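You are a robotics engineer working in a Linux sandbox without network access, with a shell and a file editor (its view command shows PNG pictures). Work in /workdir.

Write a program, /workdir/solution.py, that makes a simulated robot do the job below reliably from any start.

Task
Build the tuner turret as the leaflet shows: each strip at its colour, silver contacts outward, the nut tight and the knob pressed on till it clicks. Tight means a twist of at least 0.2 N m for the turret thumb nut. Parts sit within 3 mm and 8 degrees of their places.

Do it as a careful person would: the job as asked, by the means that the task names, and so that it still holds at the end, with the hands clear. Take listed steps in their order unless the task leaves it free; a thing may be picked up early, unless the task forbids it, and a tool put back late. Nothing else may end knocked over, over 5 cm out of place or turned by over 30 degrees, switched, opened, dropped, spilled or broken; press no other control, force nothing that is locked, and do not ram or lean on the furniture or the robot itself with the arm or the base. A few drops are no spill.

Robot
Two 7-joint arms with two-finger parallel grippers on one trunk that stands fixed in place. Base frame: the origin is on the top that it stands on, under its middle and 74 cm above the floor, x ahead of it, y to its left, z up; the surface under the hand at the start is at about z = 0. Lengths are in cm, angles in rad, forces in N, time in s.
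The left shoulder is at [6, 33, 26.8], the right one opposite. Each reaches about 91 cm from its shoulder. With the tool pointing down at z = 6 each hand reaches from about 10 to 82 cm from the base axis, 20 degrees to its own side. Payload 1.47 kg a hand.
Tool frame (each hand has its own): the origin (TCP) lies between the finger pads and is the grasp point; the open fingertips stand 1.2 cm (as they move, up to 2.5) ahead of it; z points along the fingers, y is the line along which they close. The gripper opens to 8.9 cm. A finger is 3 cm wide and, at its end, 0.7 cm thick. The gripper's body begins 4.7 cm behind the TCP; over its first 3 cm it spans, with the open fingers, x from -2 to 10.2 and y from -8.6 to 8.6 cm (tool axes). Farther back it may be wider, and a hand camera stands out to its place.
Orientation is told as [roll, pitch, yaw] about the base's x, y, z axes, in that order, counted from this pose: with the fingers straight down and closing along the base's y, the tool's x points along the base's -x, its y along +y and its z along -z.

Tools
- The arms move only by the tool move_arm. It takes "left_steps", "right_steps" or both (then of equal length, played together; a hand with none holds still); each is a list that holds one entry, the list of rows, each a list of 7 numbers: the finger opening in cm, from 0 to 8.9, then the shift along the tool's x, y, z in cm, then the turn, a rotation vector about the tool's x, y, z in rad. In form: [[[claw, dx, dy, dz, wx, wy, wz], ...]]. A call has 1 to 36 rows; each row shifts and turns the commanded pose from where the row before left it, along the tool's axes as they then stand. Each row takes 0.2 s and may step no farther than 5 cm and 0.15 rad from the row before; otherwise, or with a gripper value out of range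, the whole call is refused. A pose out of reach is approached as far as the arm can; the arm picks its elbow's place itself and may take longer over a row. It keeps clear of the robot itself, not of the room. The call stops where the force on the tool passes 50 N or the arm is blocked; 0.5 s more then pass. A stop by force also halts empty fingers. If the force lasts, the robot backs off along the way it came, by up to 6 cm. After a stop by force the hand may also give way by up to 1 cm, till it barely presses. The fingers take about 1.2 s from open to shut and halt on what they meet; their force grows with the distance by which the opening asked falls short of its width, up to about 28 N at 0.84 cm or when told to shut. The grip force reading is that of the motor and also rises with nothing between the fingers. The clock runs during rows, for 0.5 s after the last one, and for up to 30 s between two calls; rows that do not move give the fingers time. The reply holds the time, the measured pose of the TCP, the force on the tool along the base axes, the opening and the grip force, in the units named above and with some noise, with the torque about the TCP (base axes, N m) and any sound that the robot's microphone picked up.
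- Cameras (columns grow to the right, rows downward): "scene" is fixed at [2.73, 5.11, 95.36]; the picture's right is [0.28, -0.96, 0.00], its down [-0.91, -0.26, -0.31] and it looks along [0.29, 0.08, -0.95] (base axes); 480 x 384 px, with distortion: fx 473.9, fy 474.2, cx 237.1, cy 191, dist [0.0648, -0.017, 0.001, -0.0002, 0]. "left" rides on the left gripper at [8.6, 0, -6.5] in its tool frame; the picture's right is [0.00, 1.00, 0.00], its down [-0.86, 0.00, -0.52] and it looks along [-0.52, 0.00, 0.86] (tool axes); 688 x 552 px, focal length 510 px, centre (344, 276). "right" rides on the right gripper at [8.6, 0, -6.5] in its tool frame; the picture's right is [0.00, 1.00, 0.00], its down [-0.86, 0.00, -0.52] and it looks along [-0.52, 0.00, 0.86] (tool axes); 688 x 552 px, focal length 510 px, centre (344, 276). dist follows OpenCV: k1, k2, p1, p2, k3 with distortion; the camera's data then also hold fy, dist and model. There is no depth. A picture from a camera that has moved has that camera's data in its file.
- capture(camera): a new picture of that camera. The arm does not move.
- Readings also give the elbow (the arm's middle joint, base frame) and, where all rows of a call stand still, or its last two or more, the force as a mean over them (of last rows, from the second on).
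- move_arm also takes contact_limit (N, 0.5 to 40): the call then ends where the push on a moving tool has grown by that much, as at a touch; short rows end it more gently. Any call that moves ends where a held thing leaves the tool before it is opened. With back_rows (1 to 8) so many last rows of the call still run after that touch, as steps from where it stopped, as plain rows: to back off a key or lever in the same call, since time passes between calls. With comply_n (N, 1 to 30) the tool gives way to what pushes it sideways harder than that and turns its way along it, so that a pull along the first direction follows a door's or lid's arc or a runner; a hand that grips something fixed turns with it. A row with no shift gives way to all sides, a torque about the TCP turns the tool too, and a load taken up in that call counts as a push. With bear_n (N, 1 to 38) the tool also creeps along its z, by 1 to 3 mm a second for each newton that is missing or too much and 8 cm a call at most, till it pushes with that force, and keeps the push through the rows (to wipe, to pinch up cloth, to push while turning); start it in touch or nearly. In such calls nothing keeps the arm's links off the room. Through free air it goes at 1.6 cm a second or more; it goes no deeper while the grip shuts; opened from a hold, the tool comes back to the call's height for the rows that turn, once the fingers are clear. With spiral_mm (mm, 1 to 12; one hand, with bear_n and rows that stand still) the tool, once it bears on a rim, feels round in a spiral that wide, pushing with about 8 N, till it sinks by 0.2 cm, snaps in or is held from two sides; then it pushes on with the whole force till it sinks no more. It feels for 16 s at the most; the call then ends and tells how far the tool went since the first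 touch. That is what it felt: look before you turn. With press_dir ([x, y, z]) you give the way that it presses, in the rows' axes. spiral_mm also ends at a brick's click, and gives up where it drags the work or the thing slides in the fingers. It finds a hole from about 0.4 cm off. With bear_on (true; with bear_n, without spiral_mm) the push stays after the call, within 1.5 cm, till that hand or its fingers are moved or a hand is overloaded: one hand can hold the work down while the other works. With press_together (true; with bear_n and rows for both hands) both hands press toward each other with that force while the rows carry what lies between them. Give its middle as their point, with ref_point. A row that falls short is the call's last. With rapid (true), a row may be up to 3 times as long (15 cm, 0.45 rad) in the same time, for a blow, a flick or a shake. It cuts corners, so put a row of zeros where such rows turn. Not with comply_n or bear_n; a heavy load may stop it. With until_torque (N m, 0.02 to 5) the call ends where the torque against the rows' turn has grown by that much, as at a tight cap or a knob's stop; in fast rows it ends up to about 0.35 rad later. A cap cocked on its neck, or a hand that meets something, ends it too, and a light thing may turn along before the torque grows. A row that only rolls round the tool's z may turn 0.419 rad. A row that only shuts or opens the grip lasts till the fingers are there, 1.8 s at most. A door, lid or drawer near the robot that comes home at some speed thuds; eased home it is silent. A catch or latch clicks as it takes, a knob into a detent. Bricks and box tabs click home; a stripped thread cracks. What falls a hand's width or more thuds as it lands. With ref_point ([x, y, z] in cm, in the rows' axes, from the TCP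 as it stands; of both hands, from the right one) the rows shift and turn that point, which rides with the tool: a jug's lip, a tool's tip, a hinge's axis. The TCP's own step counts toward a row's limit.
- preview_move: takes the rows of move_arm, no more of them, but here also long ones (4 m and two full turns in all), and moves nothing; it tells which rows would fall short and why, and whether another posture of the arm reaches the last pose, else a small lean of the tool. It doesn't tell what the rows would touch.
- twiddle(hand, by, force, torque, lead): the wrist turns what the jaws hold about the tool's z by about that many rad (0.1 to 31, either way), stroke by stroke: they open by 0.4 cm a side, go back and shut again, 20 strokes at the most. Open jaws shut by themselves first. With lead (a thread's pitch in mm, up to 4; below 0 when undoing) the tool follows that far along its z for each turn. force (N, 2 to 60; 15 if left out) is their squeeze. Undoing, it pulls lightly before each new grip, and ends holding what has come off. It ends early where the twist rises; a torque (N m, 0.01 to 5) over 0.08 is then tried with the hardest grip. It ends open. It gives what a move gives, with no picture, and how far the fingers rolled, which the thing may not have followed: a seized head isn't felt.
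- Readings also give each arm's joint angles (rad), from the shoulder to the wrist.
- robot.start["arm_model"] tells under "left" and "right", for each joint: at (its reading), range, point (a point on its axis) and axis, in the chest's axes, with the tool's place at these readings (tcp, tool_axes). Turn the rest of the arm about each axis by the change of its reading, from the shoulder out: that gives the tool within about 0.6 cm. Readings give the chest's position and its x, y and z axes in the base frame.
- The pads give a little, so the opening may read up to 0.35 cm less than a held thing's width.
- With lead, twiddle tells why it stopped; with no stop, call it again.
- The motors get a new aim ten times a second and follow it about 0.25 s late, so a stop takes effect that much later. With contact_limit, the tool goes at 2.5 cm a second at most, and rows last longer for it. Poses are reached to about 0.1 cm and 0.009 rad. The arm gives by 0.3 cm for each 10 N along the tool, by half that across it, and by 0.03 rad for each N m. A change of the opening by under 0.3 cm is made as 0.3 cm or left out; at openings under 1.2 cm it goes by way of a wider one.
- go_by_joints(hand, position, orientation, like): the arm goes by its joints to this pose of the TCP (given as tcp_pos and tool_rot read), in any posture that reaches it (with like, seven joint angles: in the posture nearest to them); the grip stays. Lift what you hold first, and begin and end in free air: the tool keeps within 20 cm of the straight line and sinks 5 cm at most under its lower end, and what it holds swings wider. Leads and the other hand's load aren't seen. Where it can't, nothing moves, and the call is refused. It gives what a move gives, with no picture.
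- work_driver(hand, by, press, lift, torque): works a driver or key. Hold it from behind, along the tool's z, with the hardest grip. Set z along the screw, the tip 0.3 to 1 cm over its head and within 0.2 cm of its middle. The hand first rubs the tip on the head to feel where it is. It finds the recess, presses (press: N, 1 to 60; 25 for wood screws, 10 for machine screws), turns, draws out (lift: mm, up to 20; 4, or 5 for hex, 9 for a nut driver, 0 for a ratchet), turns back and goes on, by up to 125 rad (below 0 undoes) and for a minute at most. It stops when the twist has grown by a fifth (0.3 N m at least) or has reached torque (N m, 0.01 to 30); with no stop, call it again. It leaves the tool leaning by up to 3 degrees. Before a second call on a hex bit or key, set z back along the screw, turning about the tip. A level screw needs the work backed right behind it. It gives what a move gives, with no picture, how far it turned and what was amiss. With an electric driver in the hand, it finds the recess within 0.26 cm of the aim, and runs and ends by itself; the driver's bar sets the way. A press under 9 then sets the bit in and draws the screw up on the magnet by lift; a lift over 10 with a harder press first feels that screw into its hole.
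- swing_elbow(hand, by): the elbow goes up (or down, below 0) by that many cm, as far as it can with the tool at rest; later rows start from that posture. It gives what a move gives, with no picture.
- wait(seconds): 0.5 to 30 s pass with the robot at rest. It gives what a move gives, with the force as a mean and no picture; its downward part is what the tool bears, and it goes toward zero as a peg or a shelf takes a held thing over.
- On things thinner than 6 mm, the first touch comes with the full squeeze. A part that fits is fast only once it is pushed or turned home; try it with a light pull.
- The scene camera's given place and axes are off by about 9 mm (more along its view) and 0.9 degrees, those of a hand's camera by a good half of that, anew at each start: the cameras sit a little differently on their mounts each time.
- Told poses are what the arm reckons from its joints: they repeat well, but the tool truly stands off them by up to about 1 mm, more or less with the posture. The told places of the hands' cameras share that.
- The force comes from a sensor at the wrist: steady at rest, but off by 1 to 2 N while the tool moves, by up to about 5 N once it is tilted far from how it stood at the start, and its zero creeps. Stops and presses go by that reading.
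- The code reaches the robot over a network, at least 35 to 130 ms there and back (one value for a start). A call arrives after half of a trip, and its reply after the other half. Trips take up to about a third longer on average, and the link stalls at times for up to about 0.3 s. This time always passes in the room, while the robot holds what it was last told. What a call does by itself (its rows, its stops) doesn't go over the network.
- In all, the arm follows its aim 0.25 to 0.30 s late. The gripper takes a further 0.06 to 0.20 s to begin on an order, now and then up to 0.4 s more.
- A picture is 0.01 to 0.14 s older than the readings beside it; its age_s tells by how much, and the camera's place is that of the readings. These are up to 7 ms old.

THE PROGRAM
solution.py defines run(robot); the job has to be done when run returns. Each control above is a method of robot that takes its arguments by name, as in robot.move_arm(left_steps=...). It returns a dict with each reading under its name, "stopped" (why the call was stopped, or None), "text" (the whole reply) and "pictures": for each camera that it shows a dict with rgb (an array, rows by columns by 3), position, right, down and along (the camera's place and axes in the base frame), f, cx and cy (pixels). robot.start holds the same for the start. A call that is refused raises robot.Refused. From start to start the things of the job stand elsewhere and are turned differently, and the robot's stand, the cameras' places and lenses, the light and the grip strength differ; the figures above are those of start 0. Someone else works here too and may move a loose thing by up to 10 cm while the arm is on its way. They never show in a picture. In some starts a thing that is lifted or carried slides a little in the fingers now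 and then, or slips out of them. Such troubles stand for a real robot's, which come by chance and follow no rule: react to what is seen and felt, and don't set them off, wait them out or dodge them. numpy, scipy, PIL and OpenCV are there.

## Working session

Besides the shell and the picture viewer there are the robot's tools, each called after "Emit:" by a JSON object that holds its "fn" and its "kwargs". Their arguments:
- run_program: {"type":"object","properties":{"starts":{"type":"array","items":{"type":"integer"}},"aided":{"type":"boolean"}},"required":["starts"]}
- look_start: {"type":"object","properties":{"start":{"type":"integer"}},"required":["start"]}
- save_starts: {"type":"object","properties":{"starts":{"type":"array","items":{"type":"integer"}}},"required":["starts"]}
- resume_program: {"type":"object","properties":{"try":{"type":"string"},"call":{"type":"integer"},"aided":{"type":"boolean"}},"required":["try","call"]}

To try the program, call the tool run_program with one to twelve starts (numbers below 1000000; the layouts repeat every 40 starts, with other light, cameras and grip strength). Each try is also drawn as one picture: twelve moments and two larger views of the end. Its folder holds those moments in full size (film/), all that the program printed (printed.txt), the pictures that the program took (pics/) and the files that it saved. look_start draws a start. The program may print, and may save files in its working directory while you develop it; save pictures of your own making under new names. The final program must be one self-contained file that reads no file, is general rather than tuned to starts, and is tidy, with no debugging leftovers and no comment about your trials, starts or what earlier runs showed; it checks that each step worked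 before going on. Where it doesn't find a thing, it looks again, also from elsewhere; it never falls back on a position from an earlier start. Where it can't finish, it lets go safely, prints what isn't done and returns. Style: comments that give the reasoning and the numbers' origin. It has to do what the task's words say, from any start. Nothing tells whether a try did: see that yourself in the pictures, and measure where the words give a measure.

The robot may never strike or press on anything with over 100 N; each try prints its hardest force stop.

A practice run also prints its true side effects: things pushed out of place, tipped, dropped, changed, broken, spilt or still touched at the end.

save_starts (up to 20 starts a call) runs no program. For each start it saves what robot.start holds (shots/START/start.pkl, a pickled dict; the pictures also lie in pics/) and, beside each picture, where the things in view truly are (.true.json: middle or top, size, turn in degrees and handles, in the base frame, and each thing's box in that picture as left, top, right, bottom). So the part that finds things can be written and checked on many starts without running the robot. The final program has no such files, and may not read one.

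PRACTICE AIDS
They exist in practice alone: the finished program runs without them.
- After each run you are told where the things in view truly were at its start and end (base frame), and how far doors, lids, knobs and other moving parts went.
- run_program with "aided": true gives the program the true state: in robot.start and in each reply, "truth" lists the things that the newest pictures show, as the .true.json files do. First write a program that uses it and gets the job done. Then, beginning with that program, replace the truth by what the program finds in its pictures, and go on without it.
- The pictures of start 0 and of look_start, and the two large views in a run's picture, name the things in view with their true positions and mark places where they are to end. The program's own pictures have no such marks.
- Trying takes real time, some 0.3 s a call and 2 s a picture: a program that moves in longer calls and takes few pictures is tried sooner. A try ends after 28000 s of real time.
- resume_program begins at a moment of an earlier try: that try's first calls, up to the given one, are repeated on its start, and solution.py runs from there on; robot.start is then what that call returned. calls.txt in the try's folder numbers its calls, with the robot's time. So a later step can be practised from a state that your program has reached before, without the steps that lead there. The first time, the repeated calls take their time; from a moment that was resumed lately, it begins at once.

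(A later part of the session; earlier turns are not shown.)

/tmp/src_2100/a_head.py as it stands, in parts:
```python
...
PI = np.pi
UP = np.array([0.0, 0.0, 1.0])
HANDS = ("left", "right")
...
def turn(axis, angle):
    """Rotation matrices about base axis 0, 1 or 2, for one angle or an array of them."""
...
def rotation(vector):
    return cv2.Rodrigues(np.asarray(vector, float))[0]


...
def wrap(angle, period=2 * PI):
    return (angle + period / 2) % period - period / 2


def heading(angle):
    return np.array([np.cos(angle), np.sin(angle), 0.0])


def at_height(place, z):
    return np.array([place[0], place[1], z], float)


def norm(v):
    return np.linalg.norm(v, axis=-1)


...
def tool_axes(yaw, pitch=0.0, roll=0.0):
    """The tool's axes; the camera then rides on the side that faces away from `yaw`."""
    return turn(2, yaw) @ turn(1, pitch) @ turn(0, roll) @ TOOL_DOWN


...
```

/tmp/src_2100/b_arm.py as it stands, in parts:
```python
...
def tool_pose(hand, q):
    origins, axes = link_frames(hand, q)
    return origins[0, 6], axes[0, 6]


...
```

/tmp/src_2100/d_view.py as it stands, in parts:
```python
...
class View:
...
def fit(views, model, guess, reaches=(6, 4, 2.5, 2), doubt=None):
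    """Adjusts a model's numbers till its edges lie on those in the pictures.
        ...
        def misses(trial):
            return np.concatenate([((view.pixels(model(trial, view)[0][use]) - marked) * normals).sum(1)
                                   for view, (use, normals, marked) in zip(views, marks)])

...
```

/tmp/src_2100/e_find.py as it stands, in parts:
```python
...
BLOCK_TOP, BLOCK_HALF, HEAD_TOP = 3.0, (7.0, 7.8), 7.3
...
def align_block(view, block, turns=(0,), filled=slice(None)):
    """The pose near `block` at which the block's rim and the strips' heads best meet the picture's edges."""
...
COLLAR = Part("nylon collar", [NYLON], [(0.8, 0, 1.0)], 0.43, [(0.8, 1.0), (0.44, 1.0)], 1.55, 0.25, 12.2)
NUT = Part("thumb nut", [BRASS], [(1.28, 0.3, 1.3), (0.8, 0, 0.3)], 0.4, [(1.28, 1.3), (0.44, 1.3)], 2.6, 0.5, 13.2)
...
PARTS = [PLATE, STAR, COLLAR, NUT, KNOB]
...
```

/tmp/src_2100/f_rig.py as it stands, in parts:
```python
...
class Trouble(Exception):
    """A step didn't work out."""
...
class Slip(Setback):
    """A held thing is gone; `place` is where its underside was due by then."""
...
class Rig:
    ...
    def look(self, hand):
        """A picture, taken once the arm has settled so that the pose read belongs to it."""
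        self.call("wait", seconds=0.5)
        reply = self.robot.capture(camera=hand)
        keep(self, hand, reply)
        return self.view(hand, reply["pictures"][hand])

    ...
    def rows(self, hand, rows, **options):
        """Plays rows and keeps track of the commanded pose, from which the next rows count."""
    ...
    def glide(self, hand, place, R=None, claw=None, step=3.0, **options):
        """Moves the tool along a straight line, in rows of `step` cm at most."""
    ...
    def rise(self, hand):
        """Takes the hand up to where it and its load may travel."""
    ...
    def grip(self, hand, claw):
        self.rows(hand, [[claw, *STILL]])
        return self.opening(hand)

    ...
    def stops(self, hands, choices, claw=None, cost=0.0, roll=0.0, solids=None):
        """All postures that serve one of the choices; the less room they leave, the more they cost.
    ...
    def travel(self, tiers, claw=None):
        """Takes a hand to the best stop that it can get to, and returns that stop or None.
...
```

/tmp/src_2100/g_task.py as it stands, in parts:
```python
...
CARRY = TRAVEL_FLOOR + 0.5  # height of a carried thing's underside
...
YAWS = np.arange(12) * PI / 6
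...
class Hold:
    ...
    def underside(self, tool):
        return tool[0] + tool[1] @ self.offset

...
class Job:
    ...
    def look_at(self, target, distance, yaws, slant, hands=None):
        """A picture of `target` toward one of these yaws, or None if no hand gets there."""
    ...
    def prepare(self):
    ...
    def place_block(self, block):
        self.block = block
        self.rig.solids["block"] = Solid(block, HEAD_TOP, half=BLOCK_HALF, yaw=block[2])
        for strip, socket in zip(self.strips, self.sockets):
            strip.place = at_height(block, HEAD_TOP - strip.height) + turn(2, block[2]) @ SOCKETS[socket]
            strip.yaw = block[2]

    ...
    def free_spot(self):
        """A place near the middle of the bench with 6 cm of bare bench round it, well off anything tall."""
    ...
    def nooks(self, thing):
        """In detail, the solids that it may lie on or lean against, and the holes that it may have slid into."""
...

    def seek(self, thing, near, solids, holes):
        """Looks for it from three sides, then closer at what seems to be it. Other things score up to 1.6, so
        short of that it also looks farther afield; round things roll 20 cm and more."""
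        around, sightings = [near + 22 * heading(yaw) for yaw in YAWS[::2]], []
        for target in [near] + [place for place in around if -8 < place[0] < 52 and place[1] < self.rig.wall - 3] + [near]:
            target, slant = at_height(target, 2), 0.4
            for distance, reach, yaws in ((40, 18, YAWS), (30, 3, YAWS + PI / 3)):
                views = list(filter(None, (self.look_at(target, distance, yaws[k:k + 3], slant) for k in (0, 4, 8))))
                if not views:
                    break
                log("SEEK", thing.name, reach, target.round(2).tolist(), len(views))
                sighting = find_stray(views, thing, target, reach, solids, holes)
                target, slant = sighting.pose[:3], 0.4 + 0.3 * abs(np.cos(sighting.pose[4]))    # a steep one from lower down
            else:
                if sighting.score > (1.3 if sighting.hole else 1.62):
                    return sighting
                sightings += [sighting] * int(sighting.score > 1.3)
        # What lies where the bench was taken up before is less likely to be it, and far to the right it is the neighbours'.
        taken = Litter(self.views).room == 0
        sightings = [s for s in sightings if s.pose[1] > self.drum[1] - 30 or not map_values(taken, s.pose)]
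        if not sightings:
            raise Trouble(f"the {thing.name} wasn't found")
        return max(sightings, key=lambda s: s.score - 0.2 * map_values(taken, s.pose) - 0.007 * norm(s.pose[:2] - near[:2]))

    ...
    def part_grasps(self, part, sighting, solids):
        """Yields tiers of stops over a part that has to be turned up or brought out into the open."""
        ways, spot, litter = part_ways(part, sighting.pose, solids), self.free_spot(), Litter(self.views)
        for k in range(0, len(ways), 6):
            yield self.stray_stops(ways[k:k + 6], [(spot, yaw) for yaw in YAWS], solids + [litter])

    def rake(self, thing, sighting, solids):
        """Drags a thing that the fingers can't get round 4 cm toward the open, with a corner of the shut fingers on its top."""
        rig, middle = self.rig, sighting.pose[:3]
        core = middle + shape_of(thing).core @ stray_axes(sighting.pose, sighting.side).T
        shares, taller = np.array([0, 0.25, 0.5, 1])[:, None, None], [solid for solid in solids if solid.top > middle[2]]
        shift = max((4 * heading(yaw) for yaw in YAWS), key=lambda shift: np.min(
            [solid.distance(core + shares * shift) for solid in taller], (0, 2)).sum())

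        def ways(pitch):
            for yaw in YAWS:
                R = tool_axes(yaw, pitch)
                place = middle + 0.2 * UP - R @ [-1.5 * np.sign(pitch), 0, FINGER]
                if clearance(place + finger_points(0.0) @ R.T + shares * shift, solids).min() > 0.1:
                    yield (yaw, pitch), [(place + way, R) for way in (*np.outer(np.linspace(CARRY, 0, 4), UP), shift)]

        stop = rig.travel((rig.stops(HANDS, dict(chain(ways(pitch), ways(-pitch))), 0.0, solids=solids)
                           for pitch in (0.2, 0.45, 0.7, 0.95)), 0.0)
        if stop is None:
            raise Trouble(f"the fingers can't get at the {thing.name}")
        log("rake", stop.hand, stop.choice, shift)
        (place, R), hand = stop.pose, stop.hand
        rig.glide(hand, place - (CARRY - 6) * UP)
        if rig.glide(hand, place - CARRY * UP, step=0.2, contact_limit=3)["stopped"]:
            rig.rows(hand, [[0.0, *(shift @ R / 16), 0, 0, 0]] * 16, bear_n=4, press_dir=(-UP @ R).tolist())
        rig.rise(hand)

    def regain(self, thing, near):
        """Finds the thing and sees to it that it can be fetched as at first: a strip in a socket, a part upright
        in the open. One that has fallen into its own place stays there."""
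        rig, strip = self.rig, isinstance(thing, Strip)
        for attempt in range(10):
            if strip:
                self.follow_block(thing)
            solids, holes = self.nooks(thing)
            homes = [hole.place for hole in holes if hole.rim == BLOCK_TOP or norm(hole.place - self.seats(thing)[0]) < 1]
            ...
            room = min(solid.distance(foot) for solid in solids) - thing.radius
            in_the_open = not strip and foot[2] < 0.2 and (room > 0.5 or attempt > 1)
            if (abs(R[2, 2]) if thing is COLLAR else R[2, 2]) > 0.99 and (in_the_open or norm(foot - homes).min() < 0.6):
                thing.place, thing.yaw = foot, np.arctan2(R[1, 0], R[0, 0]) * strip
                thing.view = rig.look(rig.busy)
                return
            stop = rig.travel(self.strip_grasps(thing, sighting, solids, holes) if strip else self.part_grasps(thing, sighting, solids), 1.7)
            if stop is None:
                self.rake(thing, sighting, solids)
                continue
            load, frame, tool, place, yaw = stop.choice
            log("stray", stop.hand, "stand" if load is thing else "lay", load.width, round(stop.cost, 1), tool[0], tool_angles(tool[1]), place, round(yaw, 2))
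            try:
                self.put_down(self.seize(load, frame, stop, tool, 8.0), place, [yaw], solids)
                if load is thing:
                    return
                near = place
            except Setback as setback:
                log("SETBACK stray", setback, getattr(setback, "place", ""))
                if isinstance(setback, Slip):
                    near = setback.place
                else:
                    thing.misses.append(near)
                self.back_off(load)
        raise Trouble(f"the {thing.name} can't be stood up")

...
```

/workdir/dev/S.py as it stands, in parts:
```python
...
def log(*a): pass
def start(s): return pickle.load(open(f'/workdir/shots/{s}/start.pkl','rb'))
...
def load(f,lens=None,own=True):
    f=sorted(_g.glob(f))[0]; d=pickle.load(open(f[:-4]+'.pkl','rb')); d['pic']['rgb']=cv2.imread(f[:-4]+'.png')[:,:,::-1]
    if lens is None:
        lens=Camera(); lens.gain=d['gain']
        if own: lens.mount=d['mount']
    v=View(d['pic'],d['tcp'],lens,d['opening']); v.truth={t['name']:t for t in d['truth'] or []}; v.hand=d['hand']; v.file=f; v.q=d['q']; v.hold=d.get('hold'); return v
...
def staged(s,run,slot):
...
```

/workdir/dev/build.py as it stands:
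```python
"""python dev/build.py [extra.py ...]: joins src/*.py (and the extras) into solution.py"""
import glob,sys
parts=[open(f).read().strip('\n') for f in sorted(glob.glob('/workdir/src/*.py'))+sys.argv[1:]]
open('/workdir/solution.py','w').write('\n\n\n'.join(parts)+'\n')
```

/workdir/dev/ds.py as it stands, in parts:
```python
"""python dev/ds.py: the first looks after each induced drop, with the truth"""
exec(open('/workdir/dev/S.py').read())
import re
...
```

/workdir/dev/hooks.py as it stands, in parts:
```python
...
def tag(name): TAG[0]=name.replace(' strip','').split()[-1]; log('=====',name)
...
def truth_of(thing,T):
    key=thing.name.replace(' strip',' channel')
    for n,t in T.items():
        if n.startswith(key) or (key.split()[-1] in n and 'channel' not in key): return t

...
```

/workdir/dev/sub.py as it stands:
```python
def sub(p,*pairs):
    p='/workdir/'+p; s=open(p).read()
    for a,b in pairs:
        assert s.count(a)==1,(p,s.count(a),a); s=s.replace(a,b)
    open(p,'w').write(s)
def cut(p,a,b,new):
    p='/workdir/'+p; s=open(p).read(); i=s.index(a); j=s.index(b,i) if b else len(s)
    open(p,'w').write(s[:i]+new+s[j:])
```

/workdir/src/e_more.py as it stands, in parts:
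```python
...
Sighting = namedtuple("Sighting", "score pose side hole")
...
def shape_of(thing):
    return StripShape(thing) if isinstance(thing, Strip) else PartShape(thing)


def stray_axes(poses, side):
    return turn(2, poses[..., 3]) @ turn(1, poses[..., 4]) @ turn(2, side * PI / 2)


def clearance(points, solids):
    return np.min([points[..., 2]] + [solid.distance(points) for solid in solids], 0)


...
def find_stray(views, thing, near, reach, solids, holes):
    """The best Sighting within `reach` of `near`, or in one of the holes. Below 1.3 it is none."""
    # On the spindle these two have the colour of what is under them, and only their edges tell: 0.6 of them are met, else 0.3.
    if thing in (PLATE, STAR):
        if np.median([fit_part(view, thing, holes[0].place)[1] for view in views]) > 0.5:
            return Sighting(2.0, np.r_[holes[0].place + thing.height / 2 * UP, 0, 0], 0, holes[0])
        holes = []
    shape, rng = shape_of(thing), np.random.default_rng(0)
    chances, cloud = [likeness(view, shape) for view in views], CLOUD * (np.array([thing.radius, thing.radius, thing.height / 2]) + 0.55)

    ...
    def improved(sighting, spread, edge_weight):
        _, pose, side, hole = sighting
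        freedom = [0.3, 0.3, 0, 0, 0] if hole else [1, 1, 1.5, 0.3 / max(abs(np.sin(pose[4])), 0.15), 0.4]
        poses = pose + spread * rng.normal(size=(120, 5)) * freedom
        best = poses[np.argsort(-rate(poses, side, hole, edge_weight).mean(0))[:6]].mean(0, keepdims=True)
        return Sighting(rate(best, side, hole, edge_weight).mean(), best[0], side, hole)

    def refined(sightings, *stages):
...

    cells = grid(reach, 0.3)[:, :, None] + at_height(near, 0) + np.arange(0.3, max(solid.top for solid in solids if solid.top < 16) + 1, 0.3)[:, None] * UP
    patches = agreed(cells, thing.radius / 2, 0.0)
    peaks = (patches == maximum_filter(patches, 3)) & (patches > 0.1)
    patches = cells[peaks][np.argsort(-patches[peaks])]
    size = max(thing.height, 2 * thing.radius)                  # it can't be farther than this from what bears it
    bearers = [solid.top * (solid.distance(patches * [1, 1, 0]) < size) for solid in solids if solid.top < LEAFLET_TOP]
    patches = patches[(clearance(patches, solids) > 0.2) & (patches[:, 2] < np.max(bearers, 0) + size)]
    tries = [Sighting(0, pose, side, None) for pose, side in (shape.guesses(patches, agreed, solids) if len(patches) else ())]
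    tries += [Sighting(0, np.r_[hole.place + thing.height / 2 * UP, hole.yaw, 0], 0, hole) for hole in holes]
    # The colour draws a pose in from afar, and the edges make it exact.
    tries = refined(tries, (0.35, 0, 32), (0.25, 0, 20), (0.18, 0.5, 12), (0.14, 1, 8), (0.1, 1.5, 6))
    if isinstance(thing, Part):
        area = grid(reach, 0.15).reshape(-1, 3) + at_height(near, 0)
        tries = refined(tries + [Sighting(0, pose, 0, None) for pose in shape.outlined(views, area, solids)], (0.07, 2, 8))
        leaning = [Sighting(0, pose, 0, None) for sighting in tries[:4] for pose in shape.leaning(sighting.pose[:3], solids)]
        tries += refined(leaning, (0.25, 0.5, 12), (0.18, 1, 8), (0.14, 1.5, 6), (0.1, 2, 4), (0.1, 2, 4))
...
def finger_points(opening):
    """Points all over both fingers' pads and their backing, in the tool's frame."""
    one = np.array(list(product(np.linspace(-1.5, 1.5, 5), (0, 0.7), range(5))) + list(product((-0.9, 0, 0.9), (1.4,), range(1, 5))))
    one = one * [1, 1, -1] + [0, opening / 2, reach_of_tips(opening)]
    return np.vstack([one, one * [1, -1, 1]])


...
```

```bash
cd /workdir; cat > /tmp/e.py <<'E'
exec(open('/workdir/dev/sub.py').read())
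cut('src/g_task.py','    def seek(self, thing, near','        # What lies where the bench was taken','''    def look_round(self, target, distance, slant, first):
        """Pictures of a place from three sides. Beside the drum, they are all taken from the open."""
        x, y = self.drum[:2] - target[:2]
        beside = 4 < np.hypot(x, y) < 10 and target[2] < 6
        sides = np.arctan2(y, x) + np.array([-1.0, 0.0, 1.0]) if beside else first + YAWS[::4]
        return list(filter(None, (self.look_at(target, distance, side + np.array([-0.4, 0, 0.4]), slant) for side in sides)))

    def seek(self, thing, near, solids, holes):
        """Looks for it from three sides, then closer at what seems to be it. Other things score up to 1.6, so
        short of that it also looks all round the drum and farther afield; round things roll 20 cm and more."""
        beside = [(self.drum + 6 * heading(yaw), 32, 6) for yaw in YAWS[::3] if norm((near - self.drum)[:2]) < 20]
        afield = [(place, 40, 18) for place in near + 22 * turn(2, YAWS[::2])[..., 0]
                  if -8 < place[0] < 52 and place[1] < self.rig.wall - 3]
        sightings = []
        for target, *first_look in [(near, 40, 18), *beside, *afield, (near, 40, 18)]:
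            target, slant = at_height(target, 2), 0.4
            for distance, reach, first in ((*first_look, PI / 6), (30, 3, PI / 2)):
                views = self.look_round(target, distance, slant, first)
                log("SEEK", thing.name, reach, target.round(2).tolist(), len(views))
                sighting = views and find_stray(views, thing, target, reach, solids, holes)
                if not sighting or sighting.score < 1.1:
                    break
                target, slant = sighting.pose[:3], 0.4 + 0.3 * abs(np.cos(sighting.pose[4]))    # a steep one from lower down
            else:
                if sighting.score > (1.3 if sighting.hole and isinstance(thing, Strip) else 1.62):
                    return sighting
                sightings += [sighting] * int(sighting.score > 1.3)
''')
cut('src/g_task.py','    def rake(self, thing','    def regain(self','''    def rake_stops(self, spot, shift, solids):
        """Yields tiers of stops from which the shut fingers' lowest edge gets down to a spot and on by `shift`."""
        for lean in (0.2, 0.5, 0.8, 1.05):
            ways = {}
            for yaw, side in product(YAWS, np.arange(8) * PI / 4):
                R = rotation(lean * heading(yaw + side)) @ tool_axes(yaw)
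                fingers = finger_points(0.0) @ R.T
                place = spot - fingers[fingers[:, 2] < fingers[:, 2].min() + 0.05].mean(0)
                if clearance(place + fingers + np.linspace(0, shift, 3)[:, None], solids).min() > 0.1:
                    ways[yaw, side] = [(point, R) for point in (*np.linspace(place + CARRY * UP, place, 4), place + shift)]
            yield self.rig.stops(HANDS, ways, 0.0, solids=solids)

    def rake(self, thing, sighting, solids):
        """Drags a thing that the fingers can't get round 4 cm toward the open, with a fingertip on its top."""
        rig, middle, goal = self.rig, sighting.pose[:3], self.free_spot()
        core = middle + shape_of(thing).core @ stray_axes(sighting.pose, sighting.side).T

        def gain(shift):
            way = core + np.linspace(shift / 4, shift, 4)[:, None]
            room = np.min([solid.distance(way) for solid in solids if solid.top > middle[2]], (0, 2))
            return np.minimum(room, 8).sum() - 0.2 * norm(middle + shift - goal)

        shift = max((4 * heading(yaw) for yaw in YAWS), key=gain)
        stop = rig.travel(self.rake_stops(middle + thing.radius * shift / 8 + 0.3 * UP, shift, solids), 0.0)
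        if stop is None:
            raise Trouble(f"the fingers can't get at the {thing.name}")
        log("rake", stop.hand, stop.choice, shift)
        (place, R), hand = stop.pose, stop.hand
        rig.glide(hand, place - (CARRY - 6) * UP)
        if rig.glide(hand, place - CARRY * UP, step=0.2, contact_limit=3)["stopped"]:
            rig.rows(hand, [[0.0, *(shift @ R / 16), 0, 0, 0]] * 16, bear_n=4, press_dir=(-UP @ R).tolist())
        rig.rise(hand)

''')
sub('src/g_task.py',
('''                self.rake(thing, sighting, solids)
''','''                self.rake(thing, sighting, solids)
                thing.misses.append(near)       # whatever still lies there is something else
'''),
('''                if load is thing:
                    return
                near = place
''','''                near = place
'''))
E
python /tmp/e.py; grep -n "def regain" -A42 src/g_task.py
cat > /tmp/r1.py <<'E'
exec(open('/workdir/dev/S.py').read())
import time,sys
rng=np.random.default_rng(int(sys.argv[1]))
for s,run in [(162,'045_start162'),(167,'045_start167'),(153,'044_start153'),(159,'044_start159')][int(sys.argv[1])::2]:
    job=staged(s,run,12); rig=job.rig
    for thing,r in ((COLLAR,5.3),(NUT,5.8)):
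        job.done=job.strips+PARTS[:PARTS.index(thing)]
        solids,holes=job.nooks(thing); out=[]
        for a in np.arange(6)*PI/3+0.2:
            pose=np.r_[(job.drum+r*heading(a))[:2],1.4+thing.height/2,0,PI*(thing is NUT)]
            sg=Sighting(2,pose,0,None); t0=time.time()
            g=min((st.cost for tier in job.part_grasps(thing,sg,solids) for st in tier),default=None)
            res='g%.0f'%g if g is not None else '-'
            if g is None:
                shift=4*heading(a)
                for k,tier in enumerate(job.rake_stops(pose[:3]+thing.radius*shift/8+0.3*UP,shift,solids)):
                    if tier: res+=f'r{k}({min(st.cost for st in tier):.0f})'; break
            out.append(res+f'/{time.time()-t0:.0f}s')
        print(s,job.drum[:2],thing.name,out,flush=True)
E
(python /tmp/r1.py 0 & python /tmp/r1.py 1; wait)
```

```text
627:    def regain(self, thing, near):
628-        """Finds the thing and sees to it that it can be fetched as at first: a strip in a socket, a part upright
629-        in the open. One that has fallen into its own place stays there."""
630-        rig, strip = self.rig, isinstance(thing, Strip)
631-        for attempt in range(10):
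632-            if strip:
633-                self.follow_block(thing)
634-            solids, holes = self.nooks(thing)
635-            homes = [hole.place for hole in holes if hole.rim == BLOCK_TOP or norm(hole.place - self.seats(thing)[0]) < 1]
636-            sighting = self.seek(thing, near, solids, holes)
637-            near, R = sighting.pose[:3], stray_axes(sighting.pose, sighting.side)
638-            compare_stray(thing, sighting)
639-            foot = near - thing.height / 2 * UP
640-            room = min(solid.distance(foot) for solid in solids) - thing.radius
641-            in_the_open = not strip and foot[2] < 0.2 and (room > 0.5 or attempt > 1)
642-            if (abs(R[2, 2]) if thing is COLLAR else R[2, 2]) > 0.99 and (in_the_open or norm(foot - homes).min() < 0.6):
643-                thing.place, thing.yaw = foot, np.arctan2(R[1, 0], R[0, 0]) * strip
644-                thing.view = rig.look(rig.busy)
645-                return
646-            stop = rig.travel(self.strip_grasps(thing, sighting, solids, holes) if strip else self.part_grasps(thing, sighting, solids), 1.7)
647-            if stop is None:
648-                self.rake(thing, sighting, solids)
649-                thing.misses.append(near)       # whatever still lies there is something else
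650-                continue
651-            load, frame, tool, place, yaw = stop.choice
652-            log("stray", stop.hand, "stand" if load is thing else "lay", load.width, round(stop.cost, 1), tool[0], tool_angles(tool[1]), place, round(yaw, 2))
653-            try:
654-                self.put_down(self.seize(load, frame, stop, tool, 8.0), place, [yaw], solids)
655-                near = place
656-            except Setback as setback:
657-                log("SETBACK stray", setback, getattr(setback, "place", ""))
658-                if isinstance(setback, Slip):
659-                    near = setback.place
660-                else:
661-                    thing.misses.append(near)
662-                self.back_off(load)
663-        raise Trouble(f"the {thing.name} can't be stood up")
664-
665-    # ----- Finishing touches -----
666-
667-    def check_strip(self, strip, hand, tool):
668-        """Looks whether the strip, let go from the pose `tool`, slid home, and pushes it there if not."""
669-        rig, (seat, (yaw,)) = self.rig, self.seats(strip)
162 [27. 28.] nylon collar ['-r2(0)/18s', '-/8s', '-r2(1)/13s', '-r2(1)/18s', '-r2(0)/19s', '-r2(0)/21s']
167 [27.  8.] nylon collar ['-/26s', '-r2(0)/20s', '-/21s', '-r2(5)/26s', '-r2(0)/23s', '-r2(0)/27s']
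162 [27. 28.] thumb nut ['g1/15s', 'g1/13s', '-r0(5)/22s', '-r1(1)/32s', 'g0/14s', '-r0(1)/34s']
167 [27.  8.] thumb nut ['g0/15s', 'g0/14s', '-r0(1)/38s', 'g0/16s', 'g0/16s', '-r0(1)/43s']
153 [22. 33.] nylon collar ['-r2(0)/16s', '-r2(0)/12s', '-r2(0)/14s', '-/9s', '-r2(0)/16s', '-r2(0)/19s']
159 [22.  8.] nylon collar ['-r2(5)/25s', '-/7s', '-/20s', '-/24s', '-r2(0)/25s', '-r2(0)/25s']
153 [22. 33.] thumb nut ['g5/14s', '-r0(1)/21s', '-r0(5)/21s', '-/13s', 'g5/12s', '-r0(1)/32s']
159 [22.  8.] thumb nut ['g5/16s', 'g5/15s', '-r0(1)/33s', 'g6/18s', 'g5/14s', '-r0(1)/37s']
```

```bash
cd /workdir; cat > /tmp/h1.py <<'E'
exec(open('/workdir/dev/ds.py').read())
import sys
LAST=[None]
def log(*a):
    if a[0]=='stray tries': LAST[0]=a[1]
for run in sys.argv[1:]:
    s=int(run[-3:]); job=staged(s,run,0)
    vs=[load(f) for f in sorted(_g.glob(f'/workdir/runs/{run}/v*_block.pkl'))]
    job.place_block(np.mean([align_block(v,job.block) for v in vs],0)); out=[]
    for th in job.strips:
        solids,holes=job.nooks(th); holes=[h for h in holes if h.rim==BLOCK_TOP]
        sg=find_stray(vs,th,th.place+3.4*UP,1,solids,holes)
        rev=[t[0] for t in LAST[0] if t[3] and abs(wrap(t[2][3]-th.yaw))>1]
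        out.append(f"{th.name[:3]}{sg.score:.2f}{'' if sg.hole else 'F'}{'!' if abs(wrap(sg.pose[3]-th.yaw))>1 else ''}/{rev[0] if rev else ''}")
    print(run,' '.join(out),flush=True)
E
(python /tmp/h1.py 045_start164 044_start153 & python /tmp/h1.py 045_start167 044_start159; wait)
```

```text
045_start164 red2.06/ ora1.99/ yel2.13/1.78 gre1.81/ blu1.92/ pur1.99/1.71 gre1.67F/ whi1.76/ bro1.79/ bla1.68/ pin1.90/1.7 tea1.92/
045_start167 red2.05/ ora1.97F!/1.92 yel1.96/1.77 gre1.79/ blu1.97/ pur1.98/1.65 gre1.76F!/ whi1.64F/ bro1.68/ bla1.68/ pin1.86/1.67 tea1.90/
044_start153 red2.05/ ora1.97/ yel2.06/1.79 gre1.87/ blu2.07/ pur1.98/1.67 gre1.64/ whi1.72/ bro1.72/ bla1.70/ pin2.03/1.79 tea2.01/
044_start159 red2.07/ ora2.09/ yel1.99/ gre1.74/ blu2.06/ pur1.98/1.57 gre1.70F!/ whi1.79F/ bro1.65/1.33 bla1.48F!/1.35 pin1.83/ tea1.97/1.72
```

```bash
cd /workdir; cat > /tmp/e.py <<'E'
exec(open('/workdir/dev/sub.py').read())
sub('src/e_more.py',('if len(patches) else ())]','if len(patches) and reach else ())]'))
E
python /tmp/e.py; cat > /tmp/h1.py <<'E'
exec(open('/workdir/dev/ds.py').read())
import sys
for run in sys.argv[1:]:
    s=int(run[-3:]); job=staged(s,run,0)
    vs=[load(f) for f in sorted(_g.glob(f'/workdir/runs/{run}/v*_block.pkl'))]
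    job.place_block(np.mean([align_block(v,job.block) for v in vs],0)); out=[]
    for th in job.strips:
        solids,holes=job.nooks(th); holes=[h for h in holes if h.rim==BLOCK_TOP]
        a,b=[find_stray(vs,th,th.place,0,solids,[h]) for h in holes]
        out.append(f"{th.name[:3]}{a.score-b.score:.2f}({norm(a.pose[:2]-holes[0].place[:2]):.2f},{norm(b.pose[:2]-holes[1].place[:2]):.2f})")
    print(run,' '.join(out),flush=True)
E
(python /tmp/h1.py 045_start164 044_start153 & python /tmp/h1.py 045_start167 044_start159; wait)
```

```text
045_start167 red0.30(0.04,0.36) ora0.12(0.02,0.01) yel0.19(0.06,0.28) gre0.22(0.07,0.34) blu0.36(0.07,0.10) pur0.33(0.06,0.21) gre-0.09(0.48,0.58) whi0.18(0.08,0.35) bro0.38(0.03,0.07) bla0.30(0.05,0.28) pin0.20(0.05,0.11) tea0.20(0.05,0.09)
045_start164 red0.33(0.04,0.29) ora0.22(0.05,0.22) yel0.35(0.07,0.28) gre0.19(0.05,0.25) blu0.28(0.07,0.06) pur0.28(0.06,0.20) gre0.22(0.08,0.52) whi0.22(0.06,0.21) bro0.31(0.06,0.25) bla0.34(0.07,0.15) pin0.19(0.07,0.10) tea0.20(0.07,0.06)
044_start159 red0.39(0.05,0.07) ora0.22(0.02,0.10) yel0.20(0.06,0.29) gre0.25(0.03,0.22) blu0.34(0.06,0.09) pur0.41(0.02,0.05) gre0.32(0.01,0.25) whi0.21(0.04,0.26) bro0.31(0.02,0.05) bla0.40(0.04,0.12) pin0.23(0.04,0.12) tea0.25(0.07,0.09)
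044_start153 red0.29(0.10,0.26) ora0.26(0.08,0.10) yel0.27(0.07,0.19) gre0.26(0.10,0.17) blu0.36(0.10,0.15) pur0.31(0.04,0.18) gre0.27(0.06,0.17) whi0.29(0.10,0.36) bro0.37(0.08,0.20) bla0.39(0.07,0.17) pin0.25(0.06,0.14) tea0.27(0.09,0.16)
```

```bash
cd /workdir; cat > /tmp/e.py <<'E'
exec(open('/workdir/dev/sub.py').read())
sub('src/e_more.py',('''        poses = pose + spread * rng.normal(size=(120, 5)) * freedom
''','''        poses = pose + spread * rng.normal(size=(120, 5)) * freedom
        if hole:                            # its place is known to 0.2 cm
            poses[:, :2] = np.clip(poses[:, :2], hole.place[:2] - 0.2, hole.place[:2] + 0.2)
'''),
('''    """The best Sighting within `reach` of `near`, or in one of the holes. Below 1.3 it is none."""''',
'''    """The best Sighting in one of the holes or, with a `reach`, that far round `near`. Below 1.3 it is none."""'''))
sub('src/g_task.py',('''                near = place
''','''                if load is thing:
                    self.check_facing(thing, solids, holes)
                    return
                near = place
'''),
('''    def regain(self, thing, near):''','''    def check_facing(self, strip, solids, holes):
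        """Which side of a lying strip was up is easily mistaken; once it stands in a socket, it shows which way it faces."""
        views = self.look_round(strip.place + 5 * UP, 30, 0.6, 0.0)
        if views:
            both_ways = [hole for hole in holes if norm(hole.place - strip.place) < 1]
            strip.place, strip.yaw, _ = find_stray(views, strip, strip.place, 0, solids, both_ways).hole
            log("facing", strip.place, strip.yaw)

    def regain(self, thing, near):'''))
E
python /tmp/e.py; (python /tmp/h1.py 045_start164 | cut -c1-300 & python /tmp/h1.py 045_start167 ; wait); grep -n "def strip_grasps" -A14 src/g_task.py
```

```text
045_start167 red0.36(0.04,0.20) ora0.12(0.03,0.02) yel0.22(0.06,0.20) gre0.25(0.07,0.20) blu0.36(0.07,0.10) pur0.32(0.06,0.20) gre0.21(0.01,0.12) whi0.19(0.07,0.20) bro0.38(0.03,0.06) bla0.35(0.05,0.19) pin0.20(0.05,0.11) tea0.20(0.05,0.09)
045_start164 red0.39(0.04,0.21) ora0.22(0.05,0.20) yel0.37(0.07,0.21) gre0.20(0.05,0.22) blu0.28(0.07,0.06) pur0.28(0.06,0.20) gre0.27(0.08,0.11) whi0.22(0.06,0.21) bro0.44(0.06,0.08) bla0.34(0.07,0.15) pin0.19(0.07,0.10) tea0.20(0.07,0.06)
574:    def strip_grasps(self, strip, sighting, solids, holes):
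575-        """Yields tiers of stops over a strip that lies or leans. Its foot is too small to stand it on the bench, so it
576-        goes into a free socket. If no hand can do that, it is first laid out in the open so that one can."""
577-        sockets = [(hole.place, hole.yaw) for hole in holes if hole.rim == BLOCK_TOP]
578-        standing, laying = strip_ways(strip, sighting.pose, sighting.side, solids)
579-        yield self.stray_stops(standing, sockets, solids)
580-        spot = self.free_spot()
581-        handy = (yaw for yaw in sighting.pose[3] + 5 * YAWS[1:] if any(stop.cost < AWKWARD for stop in self.stray_stops(
582-            strip_ways(strip, np.r_[spot + 0.6 * UP, yaw, PI / 2], sighting.side, solids)[0], sockets, solids)))
583-        goals = [(spot, yaw) for yaw in islice(handy, 4)]
584-        log("handy", spot, [round(np.degrees(yaw)) % 360 for _, yaw in goals])
585-        for k in range(0, len(laying) if goals else 0, 10):
586-            yield self.stray_stops(laying[k:k + 10], goals, solids)
587-
588-    def part_grasps(self, part, sighting, solids):
```

```bash
cd /workdir; cat > dev/x_near.py <<'E'
def run(robot):
    job=Job(robot); rig=job.rig; job.prepare()
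    rng=np.random.default_rng(int(abs(sum(robot.start['right_tcp_pos']))*100+job.block[0]*1000))
    fetch=job.fetch; rake=job.rake; look_round=job.look_round; T=[0]
    def raking(thing,sighting,solids):
        t=truth_of(thing,TRUTH); log('BEFORE',t and (t['centre'],t['tilt']),'drum',job.drum)
        rake(thing,sighting,solids)
        rig.look(rig.busy); t=truth_of(thing,TRUTH); log('AFTER',t and (t['centre'],t['tilt']))
    job.rake=raking
    def capped(*a):
        if rig.now['time_s']>T[0]+650: raise Trouble('time cap')
        return look_round(*a)
    job.look_round=capped
    def dropping(thing):
        job.fetch=fetch
        hold=fetch(thing); hand=hold.hand
        for _ in range(6):
            spot=at_height(job.drum,CARRY)+(rng.uniform(4.4,5.2)+thing.radius*0.6)*heading(rng.uniform(0,2*PI))
            if rig.travel([rig.stops([hand],{yaw:[hold.tool_pose(spot,yaw)] for yaw in rng.permutation(YAWS)[:4]})]): break
        spot=hold.underside(rig.pose(hand)); del rig.holds[hand]
        rig.rows(hand,[[thing.width+1,*(rng.normal(size=2)*0.15),0,*(rng.normal(size=3)*0.02)]])
        tag('drop'+thing.name.split()[0]); log('DROP',thing.name,spot); T[0]=rig.now['time_s']
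        raise Slip(thing,spot)
    k=rng.integers(3)
    for thing in job.strips[:3]+PARTS:
        tag(thing.name); T[0]=rig.now['time_s']
        if thing in PARTS or thing.slot==k: job.fetch=dropping
        try:
            job.fit(thing); log('FITTED',thing.name,rig.now['time_s'])
            job.done.append(thing)
        except Trouble as e:
            log('TROUBLE',e); print(thing.name,e)
            for hold in list(rig.holds.values()): del rig.holds[hold.hand]
            rig.grip(rig.busy,5.0); rig.rise(rig.busy)
            if thing in PARTS: break
        rig.shunned.clear()
E
python dev/build.py dev/hooks.py dev/x_near.py
```

```text
(no output)
```

Emit:
{"fn": "run_program", "kwargs": {"starts": [170,171,173], "aided": true}}

```text
start 170: the program ran to its end; ended at 1272 s after 670 calls; force stops 0; side effects: none; picture: runs/046_start170/film.png
truly, at the start (base frame, cm): red channel strip middle [23.3, 16.8, 3.9], turned -113.0 degrees; orange channel strip middle [23.3, 29.8, 3.9], turned -113.0 degrees; yellow channel strip middle [26.4, 24.2, 3.9], turned -113.0 degrees; green channel strip middle [29.4, 18.5, 3.9], turned -113.0 degrees; blue channel strip middle [18.7, 18.7, 3.9], turned -113.0 degrees; purple channel strip middle [32.5, 25.9, 3.9], turned -113.0 degrees; grey channel strip middle [21.8, 26.1, 3.9], turned -113.0 degrees; white channel strip middle [24.8, 20.5, 3.9], turned -113.0 degrees; brown channel strip middle [27.9, 14.8, 3.9], turned -113.0 degrees; black channel strip middle [27.9, 27.8, 3.9], turned -113.0 degrees; pink channel strip middle [31.0, 22.2, 3.9], turned -113.0 degrees; teal channel strip middle [20.2, 22.4, 3.9], turned -113.0 degrees; retaining plate middle [23.9, -20.2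, 0.7], turned 86.0 degrees; detent star middle [24.6, -9.7, 0.6], turned -29.0 degrees; nylon collar middle [28.4, -26.8, 0.5], turned 90.0 degrees; turret thumb nut middle [9.3, -5.2, 0.7], turned 2.0 degrees
truly, at the end (base frame, cm): red channel strip middle [18.7, 3.0, 6.2], turned -91.0 degrees; orange channel strip middle [19.2, 4.6, 6.2], turned -119.0 degrees; yellow channel strip middle [20.3, 5.9, 6.2], turned -149.0 degrees; green channel strip middle [29.4, 18.5, 3.9], turned -113.0 degrees; blue channel strip middle [18.6, 18.7, 3.9], turned -113.0 degrees; purple channel strip middle [32.5, 25.8, 3.9], turned -113.0 degrees; grey channel strip middle [21.7, 26.0, 3.9], turned -113.0 degrees; white channel strip middle [24.8, 20.4, 3.9], turned -113.0 degrees; brown channel strip middle [27.8, 14.8, 3.9], turned -113.0 degrees; black channel strip middle [27.9, 27.8, 3.9], turned -113.0 degrees; pink channel strip middle [30.9, 22.1, 3.9], turned -113.0 degrees; teal channel strip middle [20.2, 22.4, 3.9], turned -113.0 degrees; retaining plate middle [32.3, -1.0, 0.7], turned 158.0 degrees; detent star middle [24.6, -9.7, 0.6], turned -29.0 degrees; nylon collar middle [28.4, -26.8, 0.5], turned 90.0 degrees; turret thumb nut middle [9.3, -5.2, 0.7], turned 2.0 degrees
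retaining plate time cap

start 171: the program ran to its end; ended at 1147 s after 649 calls; force stops 0; side effects: none; picture: runs/046_start171/film.png
truly, at the start (base frame, cm): red channel strip middle [28.9, 23.9, 3.9], turned -89.0 degrees; orange channel strip middle [23.7, 35.8, 3.9], turned -89.0 degrees; yellow channel strip middle [28.8, 31.9, 3.9], turned -89.0 degrees; green channel strip middle [33.9, 28.0, 3.9], turned -89.0 degrees; blue channel strip middle [23.9, 23.8, 3.9], turned -89.0 degrees; purple channel strip middle [33.7, 36.0, 3.9], turned -89.0 degrees; grey channel strip middle [23.8, 31.8, 3.9], turned -89.0 degrees; white channel strip middle [28.9, 27.9, 3.9], turned -89.0 degrees; brown channel strip middle [33.9, 24.0, 3.9], turned -89.0 degrees; black channel strip middle [28.7, 35.9, 3.9], turned -89.0 degrees; pink channel strip middle [33.8, 32.0, 3.9], turned -89.0 degrees; teal channel strip middle [23.9, 27.8, 3.9], turned -89.0 degrees; retaining plate middle [32.8, -12.6, 0.7], turned -147.0 degrees; detent star middle [39.4, 8.1, 0.6], turned -41.0 degrees; nylon collar middle [39.9, 19.6, 0.5], turned -130.0 degrees; turret thumb nut middle [12.9, 8.1, 0.7], turned 158.0 degrees
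truly, at the end (base frame, cm): red channel strip middle [23.7, 8.0, 6.2], turned -92.0 degrees; orange channel strip middle [24.2, 9.7, 6.2], turned -120.0 degrees; yellow channel strip middle [25.4, 10.8, 6.2], turned -149.0 degrees; green channel strip middle [33.8, 28.0, 3.9], turned -89.0 degrees; blue channel strip middle [23.8, 23.9, 3.9], turned -89.0 degrees; purple channel strip middle [33.7, 36.0, 3.9], turned -89.0 degrees; white channel strip middle [28.8, 28.0, 3.9], turned -89.0 degrees; brown channel strip middle [33.8, 24.0, 3.9], turned -90.0 degrees; black channel strip middle [28.7, 36.0, 3.9], turned -89.0 degrees; pink channel strip middle [33.7, 32.0, 3.9], turned -89.0 degrees; teal channel strip middle [23.8, 27.9, 3.9], turned -89.0 degrees; retaining plate middle [30.0, 19.2, 0.7], turned 144.0 degrees; detent star middle [39.4, 8.1, 0.6], turned -42.0 degrees; nylon collar middle [39.9, 19.6, 0.5], turned -130.0 degrees; turret thumb nut middle [12.9, 8.1, 0.7], turned 158.0 degrees; channel knob middle [10.4, 1.8, 1.0], turned 154.0 degrees
retaining plate time cap

start 173: the program ran to its end; ended at 1112 s after 646 calls; force stops 0; side effects: none; picture: runs/046_start173/film.png
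truly, at the start (base frame, cm): red channel strip middle [23.5, 38.9, 3.9], turned -85.0 degrees; orange channel strip middle [17.4, 50.4, 3.9], turned -85.0 degrees; yellow channel strip middle [22.7, 46.9, 3.9], turned -85.0 degrees; green channel strip middle [28.1, 43.4, 3.9], turned -85.0 degrees; blue channel strip middle [18.5, 38.4, 3.9], turned -85.0 degrees; purple channel strip middle [27.3, 51.3, 3.9], turned -85.0 degrees; grey channel strip middle [17.8, 46.4, 3.9], turned -85.0 degrees; white channel strip middle [23.1, 42.9, 3.9], turned -85.0 degrees; brown channel strip middle [28.5, 39.4, 3.9], turned -85.0 degrees; black channel strip middle [22.4, 50.9, 3.9], turned -85.0 degrees; pink channel strip middle [27.7, 47.3, 3.9], turned -85.0 degrees; teal channel strip middle [18.1, 42.4, 3.9], turned -85.0 degrees; retaining plate middle [42.0, 33.9, 0.7], turned -154.0 degrees; detent star middle [35.0, 14.9, 0.6], turned 142.0 degrees; channel knob middle [42.5, 19.9, 1.0], turned 52.0 degrees; ion trap middle [30.7, -6.5, 0.5], turned 0.0 degrees
truly, at the end (base frame, cm): red channel strip middle [23.7, 28.0, 6.2], turned -88.0 degrees; orange channel strip middle [24.2, 29.7, 6.2], turned -121.0 degrees; yellow channel strip middle [25.4, 30.8, 6.2], turned -149.0 degrees; blue channel strip middle [18.5, 38.4, 3.9], turned -85.0 degrees; purple channel strip middle [27.3, 51.3, 3.9], turned -85.0 degrees; retaining plate middle [17.2, 34.0, 1.1], turned -52.0 degrees; detent star middle [35.0, 14.9, 0.6], turned 142.0 degrees; nylon collar middle [17.2, 22.2, 0.5], turned 71.0 degrees; turret thumb nut middle [8.3, 19.1, 0.7], turned 114.0 degrees; channel knob middle [42.5, 19.9, 1.0], turned 52.0 degrees; turret drum middle [27.0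, 28.0, 8.1], turned -90.0 degrees; turret leaflet middle [60.2, 32.3, 13.3], turned -90.0 degrees; strip block middle [22.7, 44.9, 1.5], turned -85.0 degrees; ion trap middle [30.7, -6.5, 0.5], turned 0.0 degrees; focus magnet middle [23.0, -7.0, 0.7], turned -90.0 degrees
retaining plate time cap
```

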